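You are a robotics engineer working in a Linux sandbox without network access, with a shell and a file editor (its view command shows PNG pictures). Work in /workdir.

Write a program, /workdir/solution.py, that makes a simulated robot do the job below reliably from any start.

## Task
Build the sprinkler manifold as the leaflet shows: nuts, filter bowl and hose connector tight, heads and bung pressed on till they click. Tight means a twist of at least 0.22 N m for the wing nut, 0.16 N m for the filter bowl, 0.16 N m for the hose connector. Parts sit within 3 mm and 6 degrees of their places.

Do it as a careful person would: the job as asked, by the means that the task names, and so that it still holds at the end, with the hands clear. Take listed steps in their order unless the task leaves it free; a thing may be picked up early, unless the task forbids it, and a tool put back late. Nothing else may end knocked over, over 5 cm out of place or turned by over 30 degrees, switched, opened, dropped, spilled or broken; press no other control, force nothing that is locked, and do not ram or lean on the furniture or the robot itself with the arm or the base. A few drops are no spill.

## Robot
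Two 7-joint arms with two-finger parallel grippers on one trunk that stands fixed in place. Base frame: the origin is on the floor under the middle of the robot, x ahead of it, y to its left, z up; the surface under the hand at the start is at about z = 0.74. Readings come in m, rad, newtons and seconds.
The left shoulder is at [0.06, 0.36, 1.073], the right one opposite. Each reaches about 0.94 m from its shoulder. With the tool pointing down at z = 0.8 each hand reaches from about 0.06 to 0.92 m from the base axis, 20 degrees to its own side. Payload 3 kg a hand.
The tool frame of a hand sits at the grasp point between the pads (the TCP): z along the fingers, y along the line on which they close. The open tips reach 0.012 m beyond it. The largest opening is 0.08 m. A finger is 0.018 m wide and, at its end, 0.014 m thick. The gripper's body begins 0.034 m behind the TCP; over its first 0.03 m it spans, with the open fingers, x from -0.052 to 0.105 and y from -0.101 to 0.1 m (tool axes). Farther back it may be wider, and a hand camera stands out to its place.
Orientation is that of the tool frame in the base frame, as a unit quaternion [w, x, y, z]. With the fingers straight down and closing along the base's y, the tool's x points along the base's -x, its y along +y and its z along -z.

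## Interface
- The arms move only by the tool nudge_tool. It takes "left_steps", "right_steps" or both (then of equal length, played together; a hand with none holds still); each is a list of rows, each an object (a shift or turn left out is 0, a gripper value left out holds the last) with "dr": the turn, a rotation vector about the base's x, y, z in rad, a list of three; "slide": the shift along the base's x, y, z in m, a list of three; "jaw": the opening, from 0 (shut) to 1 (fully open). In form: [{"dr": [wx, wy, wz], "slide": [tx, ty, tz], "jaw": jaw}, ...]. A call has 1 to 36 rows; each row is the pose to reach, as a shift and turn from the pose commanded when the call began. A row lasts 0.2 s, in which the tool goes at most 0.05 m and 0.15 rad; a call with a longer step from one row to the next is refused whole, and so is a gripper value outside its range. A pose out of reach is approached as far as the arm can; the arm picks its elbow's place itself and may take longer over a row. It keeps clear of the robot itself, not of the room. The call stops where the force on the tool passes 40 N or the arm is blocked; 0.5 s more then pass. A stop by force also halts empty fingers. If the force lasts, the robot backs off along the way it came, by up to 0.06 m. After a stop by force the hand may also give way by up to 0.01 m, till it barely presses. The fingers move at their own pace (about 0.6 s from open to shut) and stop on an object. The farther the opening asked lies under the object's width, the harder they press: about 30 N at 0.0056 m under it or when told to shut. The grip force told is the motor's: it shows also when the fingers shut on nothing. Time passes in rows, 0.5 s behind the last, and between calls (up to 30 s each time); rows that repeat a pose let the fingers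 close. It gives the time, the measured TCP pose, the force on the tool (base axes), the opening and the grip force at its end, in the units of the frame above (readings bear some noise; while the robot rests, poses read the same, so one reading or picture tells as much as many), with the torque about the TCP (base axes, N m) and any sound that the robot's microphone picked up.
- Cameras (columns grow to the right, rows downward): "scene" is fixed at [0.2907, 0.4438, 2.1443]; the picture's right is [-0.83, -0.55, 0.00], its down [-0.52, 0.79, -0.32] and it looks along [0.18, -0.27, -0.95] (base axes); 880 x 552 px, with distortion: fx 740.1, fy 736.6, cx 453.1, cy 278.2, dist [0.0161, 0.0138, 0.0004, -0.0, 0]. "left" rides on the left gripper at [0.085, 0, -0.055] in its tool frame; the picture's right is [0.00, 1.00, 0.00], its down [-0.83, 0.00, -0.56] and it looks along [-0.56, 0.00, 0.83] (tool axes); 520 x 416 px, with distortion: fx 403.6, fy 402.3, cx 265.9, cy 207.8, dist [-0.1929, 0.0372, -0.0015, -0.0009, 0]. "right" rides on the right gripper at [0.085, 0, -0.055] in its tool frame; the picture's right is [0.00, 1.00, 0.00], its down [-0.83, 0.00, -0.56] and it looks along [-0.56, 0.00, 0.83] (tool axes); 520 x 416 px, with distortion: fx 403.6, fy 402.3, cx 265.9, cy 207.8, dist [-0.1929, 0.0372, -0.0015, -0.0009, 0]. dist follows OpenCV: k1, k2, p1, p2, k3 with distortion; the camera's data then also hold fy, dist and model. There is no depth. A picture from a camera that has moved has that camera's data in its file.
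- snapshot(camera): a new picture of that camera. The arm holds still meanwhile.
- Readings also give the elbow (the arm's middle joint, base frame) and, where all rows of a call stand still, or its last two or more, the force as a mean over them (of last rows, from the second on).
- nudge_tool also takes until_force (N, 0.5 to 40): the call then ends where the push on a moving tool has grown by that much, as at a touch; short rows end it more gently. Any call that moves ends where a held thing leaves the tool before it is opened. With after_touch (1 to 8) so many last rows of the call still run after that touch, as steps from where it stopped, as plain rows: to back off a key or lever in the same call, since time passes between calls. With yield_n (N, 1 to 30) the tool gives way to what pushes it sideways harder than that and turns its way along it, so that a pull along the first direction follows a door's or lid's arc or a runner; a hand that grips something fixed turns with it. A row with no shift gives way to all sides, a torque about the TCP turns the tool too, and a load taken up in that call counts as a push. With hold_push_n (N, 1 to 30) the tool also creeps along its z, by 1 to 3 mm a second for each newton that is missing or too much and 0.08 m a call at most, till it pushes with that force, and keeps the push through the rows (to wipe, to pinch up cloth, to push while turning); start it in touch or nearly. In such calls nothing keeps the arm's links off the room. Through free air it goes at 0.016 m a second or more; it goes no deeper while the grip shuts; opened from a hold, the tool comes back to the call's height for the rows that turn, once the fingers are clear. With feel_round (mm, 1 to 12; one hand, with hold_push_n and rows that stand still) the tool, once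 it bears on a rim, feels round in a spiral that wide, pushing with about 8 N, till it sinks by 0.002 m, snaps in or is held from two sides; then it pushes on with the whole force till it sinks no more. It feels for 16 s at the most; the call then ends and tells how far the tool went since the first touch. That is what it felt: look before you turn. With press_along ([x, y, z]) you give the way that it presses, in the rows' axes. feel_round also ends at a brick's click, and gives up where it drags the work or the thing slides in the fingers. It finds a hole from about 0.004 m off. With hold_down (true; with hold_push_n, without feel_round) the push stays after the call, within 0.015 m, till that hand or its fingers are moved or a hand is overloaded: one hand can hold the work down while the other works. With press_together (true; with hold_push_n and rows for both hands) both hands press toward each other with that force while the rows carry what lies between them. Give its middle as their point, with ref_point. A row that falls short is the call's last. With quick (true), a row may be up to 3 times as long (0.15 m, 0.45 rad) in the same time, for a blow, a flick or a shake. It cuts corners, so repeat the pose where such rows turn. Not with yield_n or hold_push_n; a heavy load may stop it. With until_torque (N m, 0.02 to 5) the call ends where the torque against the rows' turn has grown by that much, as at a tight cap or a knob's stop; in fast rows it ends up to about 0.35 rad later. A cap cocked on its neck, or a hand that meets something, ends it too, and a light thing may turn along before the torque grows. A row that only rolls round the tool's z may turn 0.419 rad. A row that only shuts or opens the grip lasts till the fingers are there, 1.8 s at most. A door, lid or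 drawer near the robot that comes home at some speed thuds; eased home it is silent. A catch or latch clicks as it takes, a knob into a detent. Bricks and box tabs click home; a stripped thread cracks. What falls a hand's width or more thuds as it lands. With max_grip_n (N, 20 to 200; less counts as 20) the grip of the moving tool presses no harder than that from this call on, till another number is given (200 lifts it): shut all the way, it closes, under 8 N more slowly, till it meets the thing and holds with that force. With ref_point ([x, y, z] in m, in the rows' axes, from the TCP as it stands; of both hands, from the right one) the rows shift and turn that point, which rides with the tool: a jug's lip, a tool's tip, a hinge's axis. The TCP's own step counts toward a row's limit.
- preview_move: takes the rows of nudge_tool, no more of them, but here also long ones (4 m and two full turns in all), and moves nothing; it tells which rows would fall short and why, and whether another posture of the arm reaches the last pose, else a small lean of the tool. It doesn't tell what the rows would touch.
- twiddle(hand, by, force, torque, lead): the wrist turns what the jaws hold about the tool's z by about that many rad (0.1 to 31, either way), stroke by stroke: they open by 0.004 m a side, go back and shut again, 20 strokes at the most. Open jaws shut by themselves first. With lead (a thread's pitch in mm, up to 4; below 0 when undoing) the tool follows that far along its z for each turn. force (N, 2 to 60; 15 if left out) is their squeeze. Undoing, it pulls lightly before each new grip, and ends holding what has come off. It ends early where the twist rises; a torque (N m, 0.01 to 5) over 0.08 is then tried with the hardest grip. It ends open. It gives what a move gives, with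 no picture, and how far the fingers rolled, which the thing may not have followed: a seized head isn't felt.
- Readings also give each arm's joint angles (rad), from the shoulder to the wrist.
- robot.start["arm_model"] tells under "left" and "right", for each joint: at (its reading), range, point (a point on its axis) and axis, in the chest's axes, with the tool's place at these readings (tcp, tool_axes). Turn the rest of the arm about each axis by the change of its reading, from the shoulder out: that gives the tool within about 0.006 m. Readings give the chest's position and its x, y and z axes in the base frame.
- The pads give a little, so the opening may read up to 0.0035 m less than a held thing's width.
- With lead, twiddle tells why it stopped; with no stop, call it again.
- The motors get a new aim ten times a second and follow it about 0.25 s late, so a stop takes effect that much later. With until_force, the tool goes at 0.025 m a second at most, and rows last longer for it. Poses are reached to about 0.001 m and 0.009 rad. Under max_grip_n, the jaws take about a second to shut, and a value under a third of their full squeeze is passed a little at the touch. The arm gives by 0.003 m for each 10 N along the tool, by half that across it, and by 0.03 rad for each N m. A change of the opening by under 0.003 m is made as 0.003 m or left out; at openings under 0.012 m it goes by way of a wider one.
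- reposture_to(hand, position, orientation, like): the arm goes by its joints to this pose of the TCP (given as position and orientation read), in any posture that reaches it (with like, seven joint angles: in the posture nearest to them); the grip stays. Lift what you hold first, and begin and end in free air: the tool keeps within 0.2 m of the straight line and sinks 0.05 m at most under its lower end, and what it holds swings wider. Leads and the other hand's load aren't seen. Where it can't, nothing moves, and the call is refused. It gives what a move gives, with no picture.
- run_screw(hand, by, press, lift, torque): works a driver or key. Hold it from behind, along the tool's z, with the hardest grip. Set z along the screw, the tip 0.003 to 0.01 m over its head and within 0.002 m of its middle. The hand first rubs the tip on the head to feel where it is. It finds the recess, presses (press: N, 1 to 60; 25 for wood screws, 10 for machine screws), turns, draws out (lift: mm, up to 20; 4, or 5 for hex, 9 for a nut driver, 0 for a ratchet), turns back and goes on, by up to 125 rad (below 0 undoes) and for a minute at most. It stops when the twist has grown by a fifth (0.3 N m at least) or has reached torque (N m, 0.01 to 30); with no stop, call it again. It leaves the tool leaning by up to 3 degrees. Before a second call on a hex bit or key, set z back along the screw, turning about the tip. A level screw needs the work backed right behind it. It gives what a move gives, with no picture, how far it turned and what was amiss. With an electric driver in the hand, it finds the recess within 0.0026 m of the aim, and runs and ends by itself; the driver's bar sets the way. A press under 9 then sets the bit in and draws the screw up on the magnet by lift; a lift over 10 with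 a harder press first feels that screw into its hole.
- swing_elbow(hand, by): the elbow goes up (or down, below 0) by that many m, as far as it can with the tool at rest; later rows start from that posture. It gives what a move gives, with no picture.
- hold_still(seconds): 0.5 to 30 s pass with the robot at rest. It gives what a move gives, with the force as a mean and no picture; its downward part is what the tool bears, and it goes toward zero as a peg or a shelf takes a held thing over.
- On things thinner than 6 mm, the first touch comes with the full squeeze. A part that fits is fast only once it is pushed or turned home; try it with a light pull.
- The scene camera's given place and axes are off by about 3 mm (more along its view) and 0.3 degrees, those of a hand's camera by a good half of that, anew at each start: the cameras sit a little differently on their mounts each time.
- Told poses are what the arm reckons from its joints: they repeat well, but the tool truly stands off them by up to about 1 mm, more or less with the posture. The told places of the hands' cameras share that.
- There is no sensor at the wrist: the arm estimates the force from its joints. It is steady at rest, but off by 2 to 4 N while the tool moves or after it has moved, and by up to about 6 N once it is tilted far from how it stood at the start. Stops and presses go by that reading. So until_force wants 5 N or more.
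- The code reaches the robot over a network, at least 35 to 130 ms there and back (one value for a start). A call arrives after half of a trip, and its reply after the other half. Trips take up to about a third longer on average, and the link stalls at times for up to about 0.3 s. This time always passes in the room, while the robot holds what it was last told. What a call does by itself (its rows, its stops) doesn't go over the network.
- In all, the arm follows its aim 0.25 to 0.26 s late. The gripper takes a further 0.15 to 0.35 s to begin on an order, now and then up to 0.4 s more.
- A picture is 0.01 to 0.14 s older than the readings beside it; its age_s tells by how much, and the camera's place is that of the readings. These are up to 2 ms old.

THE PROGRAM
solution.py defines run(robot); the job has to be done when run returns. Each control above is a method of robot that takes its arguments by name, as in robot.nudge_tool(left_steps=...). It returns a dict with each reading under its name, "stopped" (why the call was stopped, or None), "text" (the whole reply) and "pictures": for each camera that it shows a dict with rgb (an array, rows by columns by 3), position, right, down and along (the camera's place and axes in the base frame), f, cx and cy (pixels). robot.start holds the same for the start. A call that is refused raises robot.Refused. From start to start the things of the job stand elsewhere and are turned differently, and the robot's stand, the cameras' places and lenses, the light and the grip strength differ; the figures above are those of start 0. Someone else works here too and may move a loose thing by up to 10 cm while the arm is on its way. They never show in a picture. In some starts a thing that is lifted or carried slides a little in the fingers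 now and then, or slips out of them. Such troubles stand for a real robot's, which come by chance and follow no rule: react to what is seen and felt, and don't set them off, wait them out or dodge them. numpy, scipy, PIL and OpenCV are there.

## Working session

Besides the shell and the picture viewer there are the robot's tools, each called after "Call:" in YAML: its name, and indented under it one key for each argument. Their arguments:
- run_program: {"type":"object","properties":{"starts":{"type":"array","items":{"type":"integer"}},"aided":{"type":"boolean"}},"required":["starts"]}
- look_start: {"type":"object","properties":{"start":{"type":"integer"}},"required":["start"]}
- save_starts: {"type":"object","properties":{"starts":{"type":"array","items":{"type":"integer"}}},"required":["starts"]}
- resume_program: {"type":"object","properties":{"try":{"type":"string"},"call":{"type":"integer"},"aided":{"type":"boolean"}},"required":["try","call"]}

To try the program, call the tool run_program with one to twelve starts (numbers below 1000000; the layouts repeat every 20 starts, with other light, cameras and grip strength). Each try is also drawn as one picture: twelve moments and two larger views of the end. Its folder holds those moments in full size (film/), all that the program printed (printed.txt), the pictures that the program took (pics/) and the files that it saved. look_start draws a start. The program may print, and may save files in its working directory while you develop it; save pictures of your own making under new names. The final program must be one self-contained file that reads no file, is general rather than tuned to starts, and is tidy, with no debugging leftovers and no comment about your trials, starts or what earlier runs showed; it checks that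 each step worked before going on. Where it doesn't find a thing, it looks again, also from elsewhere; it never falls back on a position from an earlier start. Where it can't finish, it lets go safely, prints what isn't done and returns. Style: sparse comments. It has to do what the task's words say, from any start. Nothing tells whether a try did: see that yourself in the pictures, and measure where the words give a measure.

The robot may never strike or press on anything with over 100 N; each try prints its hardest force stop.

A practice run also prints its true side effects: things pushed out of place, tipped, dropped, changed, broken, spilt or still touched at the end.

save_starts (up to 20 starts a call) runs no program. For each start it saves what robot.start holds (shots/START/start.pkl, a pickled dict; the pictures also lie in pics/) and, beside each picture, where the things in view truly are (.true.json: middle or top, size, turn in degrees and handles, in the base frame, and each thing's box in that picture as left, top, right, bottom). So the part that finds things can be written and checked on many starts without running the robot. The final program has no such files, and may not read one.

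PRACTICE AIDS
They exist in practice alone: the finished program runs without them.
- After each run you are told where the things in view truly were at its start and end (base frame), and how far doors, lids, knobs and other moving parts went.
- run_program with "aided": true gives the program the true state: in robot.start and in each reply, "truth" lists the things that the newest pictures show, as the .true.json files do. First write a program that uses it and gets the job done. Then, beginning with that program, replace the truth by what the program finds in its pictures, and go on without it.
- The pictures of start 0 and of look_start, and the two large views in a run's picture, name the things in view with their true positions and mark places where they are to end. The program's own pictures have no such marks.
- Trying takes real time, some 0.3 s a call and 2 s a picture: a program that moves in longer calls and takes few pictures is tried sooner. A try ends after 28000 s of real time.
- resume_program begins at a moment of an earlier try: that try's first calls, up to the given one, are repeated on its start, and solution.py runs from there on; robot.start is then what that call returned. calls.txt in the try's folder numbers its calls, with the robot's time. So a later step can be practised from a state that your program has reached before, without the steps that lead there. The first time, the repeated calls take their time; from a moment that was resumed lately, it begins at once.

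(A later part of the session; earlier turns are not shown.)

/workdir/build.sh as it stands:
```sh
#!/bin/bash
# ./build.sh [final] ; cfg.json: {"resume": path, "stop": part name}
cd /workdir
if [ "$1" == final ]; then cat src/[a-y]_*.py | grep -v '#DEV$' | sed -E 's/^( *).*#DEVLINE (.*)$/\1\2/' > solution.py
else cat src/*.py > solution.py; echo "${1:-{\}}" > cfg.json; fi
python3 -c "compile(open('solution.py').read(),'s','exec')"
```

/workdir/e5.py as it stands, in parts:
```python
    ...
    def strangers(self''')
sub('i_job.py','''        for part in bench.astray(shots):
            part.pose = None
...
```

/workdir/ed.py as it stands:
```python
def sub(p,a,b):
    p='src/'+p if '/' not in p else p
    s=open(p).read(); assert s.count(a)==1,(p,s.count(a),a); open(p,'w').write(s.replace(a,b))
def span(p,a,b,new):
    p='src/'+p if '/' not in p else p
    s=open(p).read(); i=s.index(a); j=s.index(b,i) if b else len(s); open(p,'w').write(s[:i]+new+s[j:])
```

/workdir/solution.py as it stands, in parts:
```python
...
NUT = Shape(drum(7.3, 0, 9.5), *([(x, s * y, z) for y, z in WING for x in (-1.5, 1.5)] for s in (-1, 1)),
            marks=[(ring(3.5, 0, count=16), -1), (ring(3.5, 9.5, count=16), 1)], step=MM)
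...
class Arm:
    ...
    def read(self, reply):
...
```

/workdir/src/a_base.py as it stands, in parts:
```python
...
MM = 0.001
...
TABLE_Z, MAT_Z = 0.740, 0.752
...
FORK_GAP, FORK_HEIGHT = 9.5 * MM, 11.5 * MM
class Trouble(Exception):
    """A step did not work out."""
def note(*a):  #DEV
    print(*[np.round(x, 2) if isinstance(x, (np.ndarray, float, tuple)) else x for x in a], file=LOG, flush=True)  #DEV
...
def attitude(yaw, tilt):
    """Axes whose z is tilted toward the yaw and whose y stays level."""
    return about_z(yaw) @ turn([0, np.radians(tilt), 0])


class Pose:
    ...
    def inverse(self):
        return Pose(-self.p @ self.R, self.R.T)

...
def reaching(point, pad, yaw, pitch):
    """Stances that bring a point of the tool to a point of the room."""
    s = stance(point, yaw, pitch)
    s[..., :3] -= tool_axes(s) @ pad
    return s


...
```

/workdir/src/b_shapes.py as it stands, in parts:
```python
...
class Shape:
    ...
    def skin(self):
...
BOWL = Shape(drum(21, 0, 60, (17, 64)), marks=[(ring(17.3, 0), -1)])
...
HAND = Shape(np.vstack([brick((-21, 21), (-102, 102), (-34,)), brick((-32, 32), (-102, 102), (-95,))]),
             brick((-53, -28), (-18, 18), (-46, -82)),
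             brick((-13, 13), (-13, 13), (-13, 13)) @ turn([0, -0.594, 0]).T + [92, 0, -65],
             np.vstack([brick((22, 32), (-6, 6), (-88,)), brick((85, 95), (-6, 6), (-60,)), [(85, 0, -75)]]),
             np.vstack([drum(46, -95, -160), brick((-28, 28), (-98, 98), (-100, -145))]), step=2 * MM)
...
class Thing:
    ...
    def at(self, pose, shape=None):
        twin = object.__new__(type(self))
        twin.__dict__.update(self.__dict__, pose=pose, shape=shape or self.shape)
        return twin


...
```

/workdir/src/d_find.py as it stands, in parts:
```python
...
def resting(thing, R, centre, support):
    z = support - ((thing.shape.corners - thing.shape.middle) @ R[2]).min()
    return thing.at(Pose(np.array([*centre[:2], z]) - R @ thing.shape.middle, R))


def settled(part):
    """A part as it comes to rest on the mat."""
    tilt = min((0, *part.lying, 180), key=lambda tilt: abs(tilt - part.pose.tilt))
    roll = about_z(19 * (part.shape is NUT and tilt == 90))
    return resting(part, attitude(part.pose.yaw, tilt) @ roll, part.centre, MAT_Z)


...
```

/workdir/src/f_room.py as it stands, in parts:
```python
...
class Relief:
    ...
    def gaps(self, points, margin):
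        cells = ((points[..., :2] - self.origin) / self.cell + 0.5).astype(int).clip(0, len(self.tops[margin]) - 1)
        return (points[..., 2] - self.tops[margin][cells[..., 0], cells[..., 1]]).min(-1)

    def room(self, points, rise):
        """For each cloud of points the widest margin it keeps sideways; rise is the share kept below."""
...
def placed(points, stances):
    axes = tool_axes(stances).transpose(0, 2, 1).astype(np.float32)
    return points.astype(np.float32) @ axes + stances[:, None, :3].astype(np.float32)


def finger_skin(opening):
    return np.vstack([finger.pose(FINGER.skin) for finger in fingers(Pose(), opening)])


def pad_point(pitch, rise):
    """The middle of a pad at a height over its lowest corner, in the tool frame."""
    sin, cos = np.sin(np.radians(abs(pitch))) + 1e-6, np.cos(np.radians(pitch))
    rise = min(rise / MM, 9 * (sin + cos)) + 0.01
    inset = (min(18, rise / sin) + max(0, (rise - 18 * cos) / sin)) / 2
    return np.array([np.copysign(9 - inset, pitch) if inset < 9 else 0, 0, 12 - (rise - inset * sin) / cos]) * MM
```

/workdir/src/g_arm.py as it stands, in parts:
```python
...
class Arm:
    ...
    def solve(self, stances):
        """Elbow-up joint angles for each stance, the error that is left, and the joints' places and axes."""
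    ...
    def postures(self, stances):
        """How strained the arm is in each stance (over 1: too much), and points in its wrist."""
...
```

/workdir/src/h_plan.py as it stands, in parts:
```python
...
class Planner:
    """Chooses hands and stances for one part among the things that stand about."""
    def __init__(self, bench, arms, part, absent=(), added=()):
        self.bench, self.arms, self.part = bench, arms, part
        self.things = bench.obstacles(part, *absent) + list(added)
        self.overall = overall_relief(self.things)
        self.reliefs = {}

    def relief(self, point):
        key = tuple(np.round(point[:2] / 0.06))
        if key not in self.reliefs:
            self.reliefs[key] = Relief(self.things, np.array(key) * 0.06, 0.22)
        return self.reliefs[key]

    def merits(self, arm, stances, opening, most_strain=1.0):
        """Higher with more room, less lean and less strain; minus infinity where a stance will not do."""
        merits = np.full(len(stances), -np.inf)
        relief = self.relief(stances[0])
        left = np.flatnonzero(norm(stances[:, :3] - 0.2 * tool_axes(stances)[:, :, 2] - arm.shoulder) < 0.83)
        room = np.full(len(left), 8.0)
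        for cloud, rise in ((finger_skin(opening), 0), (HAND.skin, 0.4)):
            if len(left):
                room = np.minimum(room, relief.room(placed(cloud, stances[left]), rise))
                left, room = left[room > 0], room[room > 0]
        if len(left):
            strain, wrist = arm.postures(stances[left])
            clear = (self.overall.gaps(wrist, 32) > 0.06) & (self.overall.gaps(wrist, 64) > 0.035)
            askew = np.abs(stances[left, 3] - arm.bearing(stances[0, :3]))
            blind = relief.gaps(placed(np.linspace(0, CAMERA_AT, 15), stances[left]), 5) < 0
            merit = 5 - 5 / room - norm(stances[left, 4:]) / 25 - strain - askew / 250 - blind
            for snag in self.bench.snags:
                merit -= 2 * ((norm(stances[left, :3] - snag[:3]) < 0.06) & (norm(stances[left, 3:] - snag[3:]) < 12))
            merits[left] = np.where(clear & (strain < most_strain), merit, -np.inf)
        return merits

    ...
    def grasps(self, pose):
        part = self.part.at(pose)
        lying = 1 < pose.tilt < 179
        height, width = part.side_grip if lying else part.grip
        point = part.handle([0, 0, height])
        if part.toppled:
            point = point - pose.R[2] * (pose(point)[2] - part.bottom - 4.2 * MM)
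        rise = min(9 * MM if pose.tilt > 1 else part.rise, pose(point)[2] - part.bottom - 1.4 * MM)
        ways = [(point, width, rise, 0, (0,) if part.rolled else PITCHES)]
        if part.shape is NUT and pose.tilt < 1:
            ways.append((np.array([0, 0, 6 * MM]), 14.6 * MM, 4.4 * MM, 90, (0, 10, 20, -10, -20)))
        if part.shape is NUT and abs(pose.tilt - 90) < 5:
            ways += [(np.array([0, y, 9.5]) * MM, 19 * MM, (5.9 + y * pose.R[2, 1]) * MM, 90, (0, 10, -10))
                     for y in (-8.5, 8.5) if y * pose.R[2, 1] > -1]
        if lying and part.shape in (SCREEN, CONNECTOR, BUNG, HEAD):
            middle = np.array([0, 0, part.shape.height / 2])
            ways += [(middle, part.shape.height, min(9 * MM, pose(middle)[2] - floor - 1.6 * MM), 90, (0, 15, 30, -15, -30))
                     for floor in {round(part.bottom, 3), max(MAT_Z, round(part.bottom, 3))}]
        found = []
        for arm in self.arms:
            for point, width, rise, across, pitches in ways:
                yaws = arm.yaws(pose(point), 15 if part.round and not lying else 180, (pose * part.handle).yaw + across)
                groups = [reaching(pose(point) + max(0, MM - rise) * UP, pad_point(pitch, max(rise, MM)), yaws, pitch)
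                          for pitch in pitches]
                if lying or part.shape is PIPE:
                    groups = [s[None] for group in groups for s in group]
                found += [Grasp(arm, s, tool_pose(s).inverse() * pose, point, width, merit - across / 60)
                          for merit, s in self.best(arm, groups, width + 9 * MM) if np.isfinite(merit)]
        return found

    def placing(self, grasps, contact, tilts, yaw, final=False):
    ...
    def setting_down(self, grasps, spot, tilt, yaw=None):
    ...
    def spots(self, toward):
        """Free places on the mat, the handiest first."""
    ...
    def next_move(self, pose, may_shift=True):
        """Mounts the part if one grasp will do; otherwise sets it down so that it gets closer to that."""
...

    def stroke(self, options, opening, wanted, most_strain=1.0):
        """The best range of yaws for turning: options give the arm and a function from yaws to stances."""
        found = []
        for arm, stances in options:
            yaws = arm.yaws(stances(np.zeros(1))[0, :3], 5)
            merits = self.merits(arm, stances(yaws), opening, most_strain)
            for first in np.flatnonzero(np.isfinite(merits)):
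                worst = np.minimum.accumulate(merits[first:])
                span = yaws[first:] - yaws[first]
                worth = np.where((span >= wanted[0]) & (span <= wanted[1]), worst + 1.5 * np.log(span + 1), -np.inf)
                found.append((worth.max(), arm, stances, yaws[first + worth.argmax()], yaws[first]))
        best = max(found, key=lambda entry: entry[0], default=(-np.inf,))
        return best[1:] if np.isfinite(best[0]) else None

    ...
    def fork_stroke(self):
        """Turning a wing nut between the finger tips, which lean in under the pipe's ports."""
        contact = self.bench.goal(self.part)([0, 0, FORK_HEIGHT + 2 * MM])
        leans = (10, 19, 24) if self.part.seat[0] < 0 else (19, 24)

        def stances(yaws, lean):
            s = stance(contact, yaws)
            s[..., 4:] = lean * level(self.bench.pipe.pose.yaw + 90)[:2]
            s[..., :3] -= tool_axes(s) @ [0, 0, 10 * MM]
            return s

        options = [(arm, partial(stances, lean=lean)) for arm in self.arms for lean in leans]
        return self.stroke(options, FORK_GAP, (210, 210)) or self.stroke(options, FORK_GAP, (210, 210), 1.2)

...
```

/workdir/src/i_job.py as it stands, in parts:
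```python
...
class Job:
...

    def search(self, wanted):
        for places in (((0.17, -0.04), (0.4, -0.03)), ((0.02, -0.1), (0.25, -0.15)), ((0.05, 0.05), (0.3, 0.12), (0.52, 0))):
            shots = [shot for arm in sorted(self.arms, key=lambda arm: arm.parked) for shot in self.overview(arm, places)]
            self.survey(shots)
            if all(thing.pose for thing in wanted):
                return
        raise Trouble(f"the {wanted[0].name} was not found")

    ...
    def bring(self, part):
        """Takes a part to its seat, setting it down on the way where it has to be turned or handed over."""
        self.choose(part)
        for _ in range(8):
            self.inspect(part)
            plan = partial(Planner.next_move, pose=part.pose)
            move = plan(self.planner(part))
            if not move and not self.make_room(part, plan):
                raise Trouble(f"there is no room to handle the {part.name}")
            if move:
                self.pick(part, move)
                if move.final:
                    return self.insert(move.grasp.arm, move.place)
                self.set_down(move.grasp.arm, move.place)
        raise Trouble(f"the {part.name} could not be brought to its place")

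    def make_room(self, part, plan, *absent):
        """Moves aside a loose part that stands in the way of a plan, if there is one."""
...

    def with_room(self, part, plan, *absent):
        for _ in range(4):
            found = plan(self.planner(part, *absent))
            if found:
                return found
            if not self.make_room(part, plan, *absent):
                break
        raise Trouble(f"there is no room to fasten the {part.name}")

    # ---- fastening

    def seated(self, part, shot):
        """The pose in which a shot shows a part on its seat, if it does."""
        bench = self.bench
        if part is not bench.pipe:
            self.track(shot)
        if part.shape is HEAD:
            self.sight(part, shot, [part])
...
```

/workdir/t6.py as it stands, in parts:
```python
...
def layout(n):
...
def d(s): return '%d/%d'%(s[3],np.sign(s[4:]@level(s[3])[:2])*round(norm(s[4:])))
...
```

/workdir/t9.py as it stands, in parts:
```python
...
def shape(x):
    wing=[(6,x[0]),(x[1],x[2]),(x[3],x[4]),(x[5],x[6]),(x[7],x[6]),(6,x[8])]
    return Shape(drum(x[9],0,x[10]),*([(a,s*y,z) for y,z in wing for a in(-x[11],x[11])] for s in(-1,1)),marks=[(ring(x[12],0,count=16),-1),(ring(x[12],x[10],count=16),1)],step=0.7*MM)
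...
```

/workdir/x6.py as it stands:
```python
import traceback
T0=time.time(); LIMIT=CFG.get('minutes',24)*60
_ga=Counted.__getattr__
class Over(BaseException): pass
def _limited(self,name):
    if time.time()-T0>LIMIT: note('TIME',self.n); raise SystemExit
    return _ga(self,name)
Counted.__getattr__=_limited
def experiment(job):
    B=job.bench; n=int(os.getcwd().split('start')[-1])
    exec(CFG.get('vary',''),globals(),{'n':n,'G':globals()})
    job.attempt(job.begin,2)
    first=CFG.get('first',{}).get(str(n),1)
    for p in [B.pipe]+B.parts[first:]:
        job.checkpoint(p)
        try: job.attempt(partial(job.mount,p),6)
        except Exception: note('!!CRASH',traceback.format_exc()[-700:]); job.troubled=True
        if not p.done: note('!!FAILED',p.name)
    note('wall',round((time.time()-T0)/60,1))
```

```bash
cd /workdir; grep -B8 'did not find' runs/041_start112/log.txt | cut -c1-150; ./build.sh '{"exp":"x6.py","minutes":110}'; cat vis.py | head -12; nproc; (for g in 0,1,2,3,4 5,6,7,8,9 10,11,12,13,14 15,16,17,18,19; do ./py t6.py $g > v/t6_$g.txt 2>&1 & done; wait); cat v/t6_*,*,*,*,*.txt | sed -E "s/(left|right) wing nut: FORK \('.', (10|19|24), -?[0-9]+\) \| //g; s/ FORK \([^)]*\)//g; s/ TURN \([^)]*\)//g; s/ @[-0-9,]+ t[0-9]+//g" | cut -c1-520
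```

```text
  fork 37.0 3.93 -160.0 False -0.19 [3.4 1.7 2.6]
  fork 37.0 3.53 -160.0 False -0.12 [4.8 0.7 4. ]
  fork 37.0 3.03 -160.0 False -0.19 [4.  2.7 2.8]
  fork 37.0 2.63 -160.0 False -0.16 [ 3.5 -0.3  1.8]
  fork 37.0 2.23 -160.0 False -0.13 [3.6 1.  3.7]
  fork 37.0 1.63 -160.0 False -0.09 [5.2 1.8 1.6]
  fork 37.0 1.43 -160.0 False -0.21 [4.5 1.1 3.2]
  fork 37.0 0.83 -160.0 False -0.44 [ 0.5 10.2  3.7]
!! the fingers did not find the right wing nut's wings call 290
from dev import *
import time
for _f in sorted(glob.glob('src/[a-y]_*.py')): exec(compile(open(_f).read(),_f,'exec'))
def mkshot(x,mount=None):
    p=dict(x['pic']); p['rgb']=cv2.imread(x['file'])[:,:,::-1]
    return Shot(p,mount or Pose(),fingers(Pose(x['p'],x['R']),x['open']))
def tname(n):
    for k,v in (('grommet','rubber grommet'),('nut','wing nut'),('bung','flushing bung'),('pipe','manifold pipe'),('slab','mounting slab')):
        if n.endswith(k): return v
    return n.replace(' head',' sprinkler head')
def overlay(shot,things,others=(),scale=2,crop=None,gamma=1.0):
    im=cv2.resize(shot.rgb[:,:,::-1],None,fx=scale,fy=scale,interpolation=cv2.INTER_CUBIC)
2
0 [ 0.68 -0.  ] 46s left wing nut: r 37/35>30/-30 m4.5 | right wing nut: l -125/10>-96/10 m2.7E @8,-152LYING r -6/0>150/-55 m3.2 | filter bowl: l 1/-10>-6/-10 m3.5 @-60,-111LYING r -6/30>90/-52 m4.0 | hose connector: l 78/-51>-120/36 m4.6 | short riser: r 50/0>219/0 m3.4 @-11,-140LYING l -141/-42>-120/55 m3.9
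1 [0.78 0.04] 34s left wing nut: l -19/-20>-120/35 m4.5 | right wing nut: l -27/10>-185/10 m3.3 @0,-147LYING r -5/0>150/-55 m3.8 | filter bowl: l -36/0>-185/0 m3.4 @0,-111LYING r -5/38>120/-48 m3.9 | hose connector: l -92/0>85/0 m3.8E @-120,-151LYING r -5/38>120/-49 m4.3
2 [0.64 0.12] 40s left wing nut: l -141/-38>-120/28 m3.9 | right wing nut: l 27/-20>5/-20 m3.2 @0,-120LYING r 5/0>150/-55 m3.7 | filter bowl: l -139/20>-90/-58 m4.2 | hose connector: l 52/-20>5/-20 m3.7 @-119,-129LYING r 5/35>120/-52 m4.2
3 [ 0.65 -0.01] 48s left wing nut: l -20/-38>-120/28 m4.8 | right wing nut: l 101/-20>-90/35 m2.9 | filter bowl: l 42/-10>-5/-10 m3.1 @-60,-111LYING r 175/-38>120/48 m3.6 | hose connector: l 47/-51>-120/36 m4.7
4 [0.79 0.12] 22s left wing nut: l -105/-45>-120/34 m4.4 | right wing nut: l 22/10>-120/-45 m4.1 | filter bowl: l -34/38>-134/38 m3.4 @-129,-142LYING r 46/20>150/-58 m3.9 | hose connector: l -2/-45>-90/35 m4.6 | long grommet: r 94/30>30/30 m4.0 | long riser: r -44/30>30/30 m5.7
10 [0.69 0.01] 44s left wing nut: l -86/38>-30/-42 m5.2 | right wing nut: l -49/0>-186/0 m3.1 @0,-120LYING r -6/0>150/-55 m3.6 | filter bowl: l 27/-30>-120/52 m4.7 | hose connector: l -59/33>-120/-50 m3.8
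11 [0.8  0.02] 35s left wing nut: l 54/10>0/-45 m3.6 | right wing nut: l -26/-10>0/45 m3.0 | filter bowl: l -93/-45>-90/37 m4.6 | hose connector: l 2/-10>0/-10 m3.7 @-180,-156LYING r 0/41>120/-46 m4.2
12 [ 0.79 -0.01] 34s left wing nut: l -32/10>-90/-45 m4.5 | right wing nut: l 102/0>-150/-55 m1.7 | filter bowl: l -127/-48>-90/38 m4.2 | bung: l 5/0>-30/0 m8.2 | hose connector: l -5/0>-179/0 m3.4 @-120,-129LYING r 1/30>120/-57 m3.9
13 [0.75 0.09] 36s left wing nut: l -82/10>0/-45 m4.0 | right wing nut: l -95/-20>-120/35 m2.4 | filter bowl: l -5/-30>-90/52 m4.3 | hose connector: l 5/0>-175/0 m3.4 @-59,-156LYING r 5/38>120/-49 m3.9
14 [0.8  0.04] 37s left wing nut: l 87/10>-90/-45 m3.7 | right wing nut: [filter bowl] l -181/20>0/20 m6.0 @-259,87LYING l 11/0>-150/-55 m3.3 | filter bowl: l -180/-20>-1/-20 m3.7 @-119,-112LYING r -1/30>120/-52 m4.2 | bung: l -50/30>-60/30 m5.6 | hose connector: l -102/0>-91/0 m3.4E @-60,-152LYING r -1/41>120/-46 m3.9
15 [0.8  0.11] 34s left wing nut: r -7/30>120/-49 m4.7 | right wing nut: l 35/0>-30/-55 m3.0 | filter bowl: l 19/0>-180/0 m3.5 @0,-111LYING r 0/41>120/-45 m4.0 | hose connector: l -40/0>-180/0 m3.3 @0,-129LYING r 0/41>150/-42 m3.8 | long grommet: r 82/30>30/30 m4.0 | long riser: r -44/30>30/30 m5.7 | red head: r 32/30>30/30 m5.2
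16 [0.67 0.16] 33s left wing nut: l -120/30>-30/-36 m4.9 | right wing nut: l 127/0>-150/-55 m1.7 | filter bowl: l -43/-38>-120/48 m4.7 | hose connector: l -42/35>-90/-52 m3.9
17 [ 0.82 -0.08] 33s left wing nut: l 33/-38>-120/28 m4.9 | right wing nut: r 25/20>120/-46 m4.4 | filter bowl: l 7/10>-185/10 m3.4 @-120,-139LYING r -5/38>-60/-48 m3.9 | hose connector: l -45/0>-185/0 m3.4 @-120,-129LYING r -5/41>120/-46 m3.9
18 [0.72 0.11] 39s left wing nut: l -88/20>0/-46 m2.3 | right wing nut: l -98/0>-88/0 m3.1E @-8,-151LYING r 2/0>150/-55 m3.6 | filter bowl: l 14/-51>-120/35 m4.9 | hose connector: l 12/-10>2/-10 m3.5 @-59,-129LYING r 2/38>120/-49 m4.0
19 [0.67 0.04] 40s left wing nut: l -73/-42>-150/24 m3.9 | right wing nut: r 254/0>150/-55 m2.7 | filter bowl: r 217/-30>120/52 m3.3 | hose connector: l -94/41>-90/-46 m4.6
5 [ 0.7  -0.02] 41s left wing nut: l -104/10>-30/-45 m3.7 | right wing nut: l 41/-10>-93/-10 m3.1E @-8,-152LYING r -2/0>150/-55 m3.6 | filter bowl: NONE | hose connector: l -1/-48>-120/35 m4.8 | red head: r 169/20>90/-47 m4.7
6 [0.75 0.05] 31s left wing nut: l -24/10>-30/-45 m4.3 | filter bowl: l -36/-45>-120/41 m4.7 | hose connector: l -109/-51>-90/36 m3.6
7 [0.74 0.05] 36s left wing nut: l 60/-10>0/-10 m3.1 @-60,-120LYING r 0/0>150/-55 m3.6 | right wing nut: l 6/-10>0/-10 m3.2 @0,-119LYING r 0/0>150/-55 m3.7 | filter bowl: l 2/-38>-120/40 m4.7 | hose connector: l -180/20>-150/-60 m2.4
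8 [0.69 0.03] 38s left wing nut: l 47/30>-30/-36 m4.3 | right wing nut: l -5/10>0/-45 m3.9 | filter bowl: l -85/45>-30/-41 m4.9 | hose connector: l 31/-10>-4/-10 m3.4 @-59,-129LYING r -4/33>120/-54 m3.9
9 [ 0.77 -0.01] 36s left wing nut: l 4/0>-88/0 m3.0E @-68,-152LYING r 2/0>60/-55 m3.5 | right wing nut: l 67/10>-90/-45 m4.3 | filter bowl: l 27/-55>-120/31 m4.8 | bung: l -102/30>-30/30 m5.3 | hose connector: l -62/38>-90/-49 m4.6 | long grommet: NONE | red head: r 45/30>150/-60 m3.4 @-62,-178LYING r 150/-55>-30/35 m3.9
```

```bash
cd /workdir; cat > q4.py <<'E'
from t6 import *
B,A=layout(5)
for p in B.parts[:4]: p.mounted=True; p.pose=B.goal(p)
p=B.parts[4]
for t in B.parts[4:7]: print(t.name,(B.frame.inverse()(t.centre)*1000).round(),round(t.pose.tilt),round(t.pose.yaw))
P=Planner(B,A,p); G=P.grasps(p.pose)
print([(g.arm.side[0],d(g.stance),round(g.merit,1)) for g in G])
goal=B.goal(p); spots=P.spots((p.pose.p+2*goal.p)*[1,.6,1]/3-[.1,0,0]); print(len(spots))
for tilt,yaw in [(0,None)]+[(90,B.frame.yaw-90+by) for by in (0,45,-45,90,-90,180)]:
    o=[]
    for s in spots[:8]:
        m=P.setting_down(G,s,tilt,yaw)
        if m:
            f=P.next_move(settled(p.at(m.landing)).pose,False)
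            o.append('%s %s m%.1f f%s'%((B.frame.inverse()(s)[:2]*1000).round(),d(m.place),m.merit,f and round(f.merit,1)))
    print(tilt,yaw,o)
E
./py q4.py
```

```text
filter bowl [-240.    0.   21.] 90 -13
bung [-409.    7.   13.] 0 72
hose connector [-381.  -73.   16.] 90 -1
[]
40Traceback (most recent call last):
  File "/workdir/q4.py", line 12, in <module>
    m=P.setting_down(G,s,tilt,yaw)
  File "src/h_plan.py", line 140, in setting_down
    raised = tilt == 0 and self.part.slack and (tool_pose(grasps[0].stance) * grasps[0].hold).tilt > 45
                                                          ~~~~~~^^^
IndexError: list index out of range
```

```bash
cd /workdir; cat > e7.py <<'E'
from ed import *
sub('h_plan.py',"""        found = []
        for arm in self.arms:
            for point, width, rise, across, pitches in ways:
""","""        if lying and part.shape is BOWL:
            ways += [(np.array([0, 0, z * MM]), width, 4 * MM, 0, (0, 10, 20, 30, -10, -20, -30)) for z in (14, 54)]
        found = []
        for arm in self.arms:
            for rank, (point, width, rise, across, pitches) in enumerate(ways):
""")
sub('h_plan.py',"merit - across / 60)","merit - 1.5 * bool(rank))")
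sub('h_plan.py',"""if np.isfinite(merit)]
        return found
""","""if np.isfinite(merit)]
        return [grasp for grasp in found if clears_palm(grasp.hold(part.shape.skin))]
""")
sub('f_room.py',"""def pad_point(""","""def clears_palm(points):
    return not ((points[:, 2] < -33 * MM) & (np.abs(points[:, 0]) < 22 * MM)).any()


def pad_point(""")
E
./py e7.py; sed -i 's/^for tilt,yaw in .*/for tilt,yaw in []:/' q4.py; cat >> q4.py <<'E'
for yaw in range(0,360,20):
  o=[]
  for u,v in ((-240,0),(-230,20),(-225,-25)):
    p.pose=resting(p,attitude(yaw,90),B.frame([u*MM,v*MM,0]),MAT_Z).pose
    m=P.next_move(p.pose); o.append(m and '%s>%s z%d m%.1f'%(d(m.grasp.stance),d(m.place),m.grasp.point[2]*1000,m.merit))
  print(yaw,o,flush=True)
E
./py q4.py
```

```text
filter bowl [-240.    0.   21.] 90 -13
bung [-409.    7.   13.] 0 72
hose connector [-381.  -73.   16.] 90 -1
[]
40
0 ['-180/20>0/-58 z54 m1.8', '-180/20>-90/-58 z45 m4.1', '180/-20>-3/-20 z14 m3.0']
20 ['20/-30>-120/52 z45 m4.5', '-160/20>-90/-58 z45 m4.3', '20/-30>-120/52 z45 m4.7']
40 ['40/-38>-120/48 z45 m4.7', '40/-30>-120/52 z45 m4.7', '40/-45>-120/41 z45 m4.7']
60 ['-120/33>-60/-53 z45 m4.7', '-120/33>-60/-53 z45 m4.7', '-120/35>-60/-51 z45 m4.8']
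80 ['-100/33>-60/-53 z45 m4.8', '-100/35>-60/-51 z45 m4.8', '-100/38>-60/-48 z45 m4.8']
100 ['-80/30>-60/-52 z45 m4.6', '-80/38>-60/-48 z45 m4.9', '100/-38>-120/48 z45 m4.3']
120 ['-60/20>-90/-58 z45 m3.8', '-60/38>-60/-48 z45 m4.3', '-60/38>-60/-48 z45 m4.2']
140 ['-40/-10>-3/-10 z45 m3.4', '-40/0>-3/0 z45 m3.4', '-40/-10>-3/-10 z45 m3.4']
160 ['-20/0>-3/0 z45 m3.4', '-20/10>42/10 z54 m0.4', '-20/-10>-3/-10 z45 m3.4']
180 ['180/-55>120/31 z45 m3.7', '0/-10>-3/-10 z14 m3.0', '0/30>120/-56 z45 m4.6']
200 ['20/-20>-3/-20 z45 m3.5', '20/-10>-3/-10 z45 m3.4', '20/-20>-3/-20 z14 m3.5']
220 ['40/20>-150/-58 z14 m1.7', '40/20>-30/-58 z45 m3.7', '40/-20>-3/-20 z45 m3.5']
240 ['59/20>-90/-58 z45 m3.9', '59/20>0/-58 z54 m1.7', '59/20>-150/-58 z14 m1.7']
260 ['80/-10>-3/-10 z45 m3.4', '80/-10>-3/-10 z45 m3.4', '80/20>90/-58 z45 m3.7']
280 ['99/-10>-3/-10 z45 m3.4', '-80/0>-183/0 z45 m3.1', '-80/0>-183/0 z45 m3.1']
300 ['-59/0>-183/0 z45 m3.1', '-59/0>-183/0 z45 m3.1', '-59/0>-183/0 z45 m3.1']
320 ['-220/30>0/-52 z14 m1.9', '-40/0>-183/0 z14 m3.0', '-40/0>-183/0 z45 m3.1']
340 ['-19/0>-183/0 z14 m3.0', None, '-200/20>-150/-58 z14 m1.7']
```

```bash
cd /workdir; cat > q4.py <<'E'
from t6 import *
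B,A=layout(5)
for p in B.parts[:4]: p.mounted=True; p.pose=B.goal(p)
p=B.parts[4]; print(B.frame.yaw)
P=Planner(B,A,p); arm=A[0]
for z in (14,45,54):
  for yaw in (p.pose.yaw,p.pose.yaw-180):
    o=[]
    for pitch in (-45,-38,-30,-20,-10,0,10,20,30,38):
        s=reaching(p.pose([0,0,z*MM]),pad_point(pitch,4*MM),np.array([yaw]),pitch)
        r=P.relief(s[0]); pts=placed(HAND.skin,s)[0]
        g=np.array([r.gaps(q[None],1) for q in pts]); k=g.argmin()
        o.append('%d:%.0f%s'%(pitch,g[k]*1000,(HAND.skin[k]*1000).round().astype(int) if g[k]<0.001 else 'm%.1f'%P.merits(arm,s,0.051)[0]))
    print(z,round(yaw),' '.join(o))
E
./py q4.py
```

```text
-93.0
14 -13 -45:-30[ -21 -102  -34] -38:-25[ -21 -102  -34] -30:-20[ -21 -102  -34] -20:-15[ -21 -102  -34] -10:-11[ -21 -102  -34] 0:-8[ -21 -102  -34] 10:37m-inf 20:36m-inf 30:25m-inf 38:10m-inf
14 -193 -45:27m-inf -38:34m-inf -30:34m-inf -20:37m-inf -10:38m-inf 0:-8[ 21  96 -34] 10:-11[ 21  90 -34] 20:-15[ 21  90 -34] 30:-20[ 21  90 -34] 38:-25[ 21  90 -34]
45 -13 -45:-8[ 10 -96 -34] -38:-10[  3 -96 -34] -30:-11[ -2 -96 -34] -20:-10[ -8 -96 -34] -10:-9[ -8 -96 -34] 0:-8[-20 -96 -34] 10:-8[  3 -96 -34] 20:-7[ -2 -96 -34] 30:-6[ -8 -96 -34] 38:-3[-15 -96 -34]
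45 -193 -45:-0[ 21 102 -34] -38:-2[ 16  96 -34] -30:-5[  9  96 -34] -20:-7[  3 102 -34] -10:-8[ -2  96 -34] 0:-8[ -8  96 -34] 10:-9[ 10 102 -34] 20:-9[  4  96 -34] 30:-11[  3 102 -34] 38:-8[ -8  90 -34]
54 -13 -45:17m-inf -38:-2[ 16 -96 -34] -30:-5[ 10 -96 -34] -20:-7[  3 -96 -34] -10:-8[ -2 -96 -34] 0:-8[ -8 -96 -34] 10:-9[ 10 -96 -34] 20:-9[  3 -96 -34] 30:-9[ -2 -96 -34] 38:-8[ -8 -96 -34]
54 -193 -45:-9[  9  96 -34] -38:-10[  3 102 -34] -30:-11[ -2  96 -34] -20:-10[ -8  96 -34] -10:-9[ -8  90 -34] 0:-8[-20  96 -34] 10:-8[  3 102 -34] 20:-7[ -2  96 -34] 30:-6[ -8  96 -34] 38:-3[-15  96 -34]
```

```bash
cd /workdir; cat > q4.py <<'E'
from t6 import *
B,A=layout(5)
for p in B.parts[:4]: p.mounted=True; p.pose=B.goal(p)
p=B.parts[4]; print(B.frame.yaw)
P=Planner(B,A,p); arm=A[0]
s=reaching(p.pose([0,0,14*MM]),pad_point(10,4*MM),np.array([p.pose.yaw]),10)
r=P.relief(s[0]); print(s, r.room(placed(finger_skin(.051),s),0), r.room(placed(HAND.skin,s),.4))
st,w=arm.postures(s); print(st,w,P.overall.gaps(w,32),P.overall.gaps(w,64), arm.solve(s)[0])
print(B.frame.inverse()(w[0]))
print([(t.name,(B.frame.inverse()(t.centre)*1000).round()) for t in P.things])
E
./py q4.py
```

```text
-93.0
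[[  0.69685141   0.2284208    0.78226941 -13.           9.74370065  -2.24951054]] [8.] [5.]
[1.01156598] [[[0.66301189 0.23623327 0.97923097]
  [0.58648748 0.30224469 0.97056368]
  [0.5671825  0.20412746 0.97113581]
  [0.49975673 0.26913076 1.0585354 ]]] [0.2185637] [0.2185637] [[ 0.20346112  0.6938913   0.00041474  1.92778069  0.01096583  0.34537361 -0.03317167]]
[[-0.24979478 -0.05313418  0.22723097]
 [-0.31171075 -0.13300848  0.21856368]
 [-0.21271764 -0.14715195  0.21913581]
 [-0.27410307 -0.21788732  0.3065354 ]]
[('slab', array([ 0.,  0., 24.])), ('riser block', array([295.,  35.,  12.])), ('pipe', array([  1., -13.,  48.])), ('left wing nut', array([-46., -36.,  40.])), ('right wing nut', array([ 46., -36.,  40.])), ('filter screen', array([-80.,  -0.,  88.])), ('bung', array([-409.,    7.,   13.])), ('hose connector', array([-381.,  -73.,   16.])), ("short riser's grommet", array([299., -91.,  11.])), ("medium riser's grommet", array([ 353., -175.,   11.])), ("long riser's grommet", array([421., -84.,  11.])), ('short riser', array([404., -33.,  40.])), ('medium riser', array([235.,  33.,  56.])), ('long riser', array([295.,  33.,  66.])), ('green head', array([ 186., -131.,   13.])), ('blue head', array([ 409., -159.,   13.])), ('red head', array([535.,  37.,   0.])), ('leaflet', array([  0., 248., 137.])), ('mat', array([ 0., 92., -6.])), ('table', array([ -0., 139., -26.]))]
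```

```bash
cd /workdir; cat > e7.py <<'E'
from ed import *
sub('h_plan.py',"self.reliefs = {}\n","self.reliefs, self.most_strain = {}, 1.0\n")
sub('h_plan.py',"stances, opening, most_strain=1.0):","stances, opening):")
sub('h_plan.py',"(strain < most_strain)","(strain < self.most_strain)")
sub('h_plan.py',"wanted, most_strain=1.0):","wanted):")
sub('h_plan.py',"opening, most_strain)","opening)")
sub('h_plan.py'," or self.stroke(options, FORK_GAP, (210, 210), 1.2)","")
sub('i_job.py',"""            plan = partial(Planner.next_move, pose=part.pose)
            move = plan(self.planner(part))
            if not move and not self.make_room(part, plan):
                raise Trouble(f"there is no room to handle the {part.name}")
""","""            move = self.planned(part, partial(Planner.next_move, pose=part.pose))
""")
span('i_job.py',"    def with_room(","    # ---- fastening",'''    def planned(self, part, plan, *absent):
        """What a plan gives; None if something had first to be moved out of its way."""
        planner = self.planner(part, *absent)
        found = plan(planner)
        if found or self.make_room(part, plan, *absent):
            return found
        note("  strained")  #DEV
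        planner.most_strain = 1.25
        found = plan(planner)
        if not found:
            raise Trouble(f"there is no room to handle the {part.name}")
        return found

    def with_room(self, part, plan, *absent):
        for _ in range(4):
            found = self.planned(part, plan, *absent)
            if found:
                return found
        raise Trouble(f"there is no room to fasten the {part.name}")

''')
E
./py e7.py; cat > q4.py <<'E'
from t6 import *
B,A=layout(9)
for p in B.parts[:7]: p.mounted=True; p.pose=B.goal(p)
for t in B.parts[7:]: print(t.name,(B.frame.inverse()(t.centre)*1000).round(),round(t.pose.tilt),round(t.pose.yaw))
p=next(t for t in B.parts[7:10] if t.pose.tilt>1)
P=Planner(B,A,p,[t for t in B.parts[7:10]]); arm=A[1]; print(B.frame.yaw)
for yaw in (p.pose.yaw,p.pose.yaw+180):
    o=[]
    for pitch in (-55,-51,-45,-30,-10,0,10,30,38):
        s=reaching(p.pose([0,0,19*MM]),pad_point(pitch,9*MM),np.array([yaw]),pitch); r=P.relief(s[0])
        o.append('%d: f%d h%d s%.1f'%(pitch,r.room(placed(finger_skin(.038),s),0)[0],r.room(placed(HAND.skin,s),.4)[0],arm.postures(s)[0][0]))
    print(round(yaw),o)
E
./py q4.py
```

```text
short riser's grommet [ 433. -192.   11.] 0 -218
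medium riser's grommet [ 205. -169.   11.] 0 -17
long riser's grommet [463. -14.   1.] 73 -32
short riser [400. -52.  40.] 0 -129
medium riser [235.  35.  56.] 0 -88
long riser [295.  35.  66.] 0 -88
green head [ 368. -154.   13.] 0 17
blue head [223. -54.  13.] 0 -22
red head [495.  69.   1.] 180 75
-88.0
-32 ['-55: f0 h0 s734.9', '-51: f0 h0 s679.7', '-45: f0 h0 s598.4', '-30: f0 h8 s227.8', '-10: f0 h8 s0.0', '0: f0 h8 s0.0', '10: f0 h8 s0.5', '30: f0 h0 s1.5', '38: f0 h0 s1.5']
148 ['-55: f0 h0 s2.1', '-51: f0 h0 s1.9', '-45: f0 h0 s1.5', '-30: f0 h0 s1.5', '-10: f0 h5 s0.5', '0: f0 h8 s0.0', '10: f0 h8 s0.0', '30: f0 h8 s227.3', '38: f0 h0 s390.3']
```

```bash
cd /workdir; cat > e7.py <<'E'
from ed import *
sub('h_plan.py',"""        if part.shape is NUT and pose.tilt < 1:
""","""        over_mat = pose(point)[2] - MAT_Z - 1.4 * MM
        if -0.5 * MM < over_mat < rise - MM:
            ways.append((point, width, over_mat, 0, (0, 10, -10)))
        if part.shape is NUT and pose.tilt < 1:
""")
E
./py e7.py; ./py t6.py 5 | cut -c1-600; ./build.sh '{"exp":"x6.py","minutes":130}'; python3 - <<'E'
import ast,sys,builtins
src=open('/workdir/solution.py').read(); t=ast.parse(src)
defined={n.id for n in ast.walk(t) if isinstance(n,ast.Name) and isinstance(n.ctx,ast.Store)}|{n.name for n in ast.walk(t) if isinstance(n,(ast.FunctionDef,ast.ClassDef,ast.ExceptHandler))}|{n.arg for n in ast.walk(t) if isinstance(n,ast.arg)}|{(n.asname or n.name) for n in ast.walk(t) if isinstance(n,ast.alias)}
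print({n.id for n in ast.walk(t) if isinstance(n,ast.Name)}-defined-set(dir(builtins)))
E
grep -n "look_at(\|track(\|height_of(" src/*.py | cut -c1-150
```

```text
  strained
5 [ 0.7  -0.02] 24s left wing nut: l -104/10>-30/-45 m3.7 @-58,-149 t34 FORK ('r', 10, 155) | right wing nut: l 41/-10>-93/-10 m3.1E @-8,-152LYING r -2/0>150/-55 m3.6 @-182,-179 t35 FORK ('l', 19, 50) | filter bowl: l -13/10>-183/10 m3.3 @-60,-170LYING r 177/-38>120/44 m3.5 @-238,-173 t8 TURN ('l', -10, 50, -100) | hose connector: l -1/-48>-120/35 m4.8 @-119,-152 t6 TURN ('l', 10, -55, -135) | red head: r 169/20>90/-47 m4.7 @119,-152 t6
{'experiment'}
src/i_job.py:66:    def look_at(self, thing, side):
src/i_job.py:144:        shots = [self.look_at(part, side) for side in (1, -1)]
src/i_job.py:159:    def track(self, shot, load=()):
src/i_job.py:265:            self.track(shot, arm.load)
src/i_job.py:384:            self.track(shot)
src/i_job.py:399:    def height_of(self, part, arm=None):
src/i_job.py:404:            pose = self.seated(part, self.look_at(part, 1)) or self.seated(part, self.look_at(part, -1))
src/i_job.py:437:        self.track(self.look(arm))
src/i_job.py:467:        above = self.height_of(part, arm)
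src/i_job.py:507:            self.height_of(part, arm)
src/i_job.py:511:                if self.height_of(part, arm) < 1.3 * MM and part.clicked >= part.clicks:
src/i_job.py:514:        if self.height_of(part, arm) > 1.8 * MM:
src/i_job.py:564:            self.height_of(part)
```

```bash
cd /workdir; ./build.sh; cat cfg.json; df -h . | tail -1; du -sh runs
```

```text
{}
/dev/vda        252G  3.0G   79G   4% /
1.4G	runs
```

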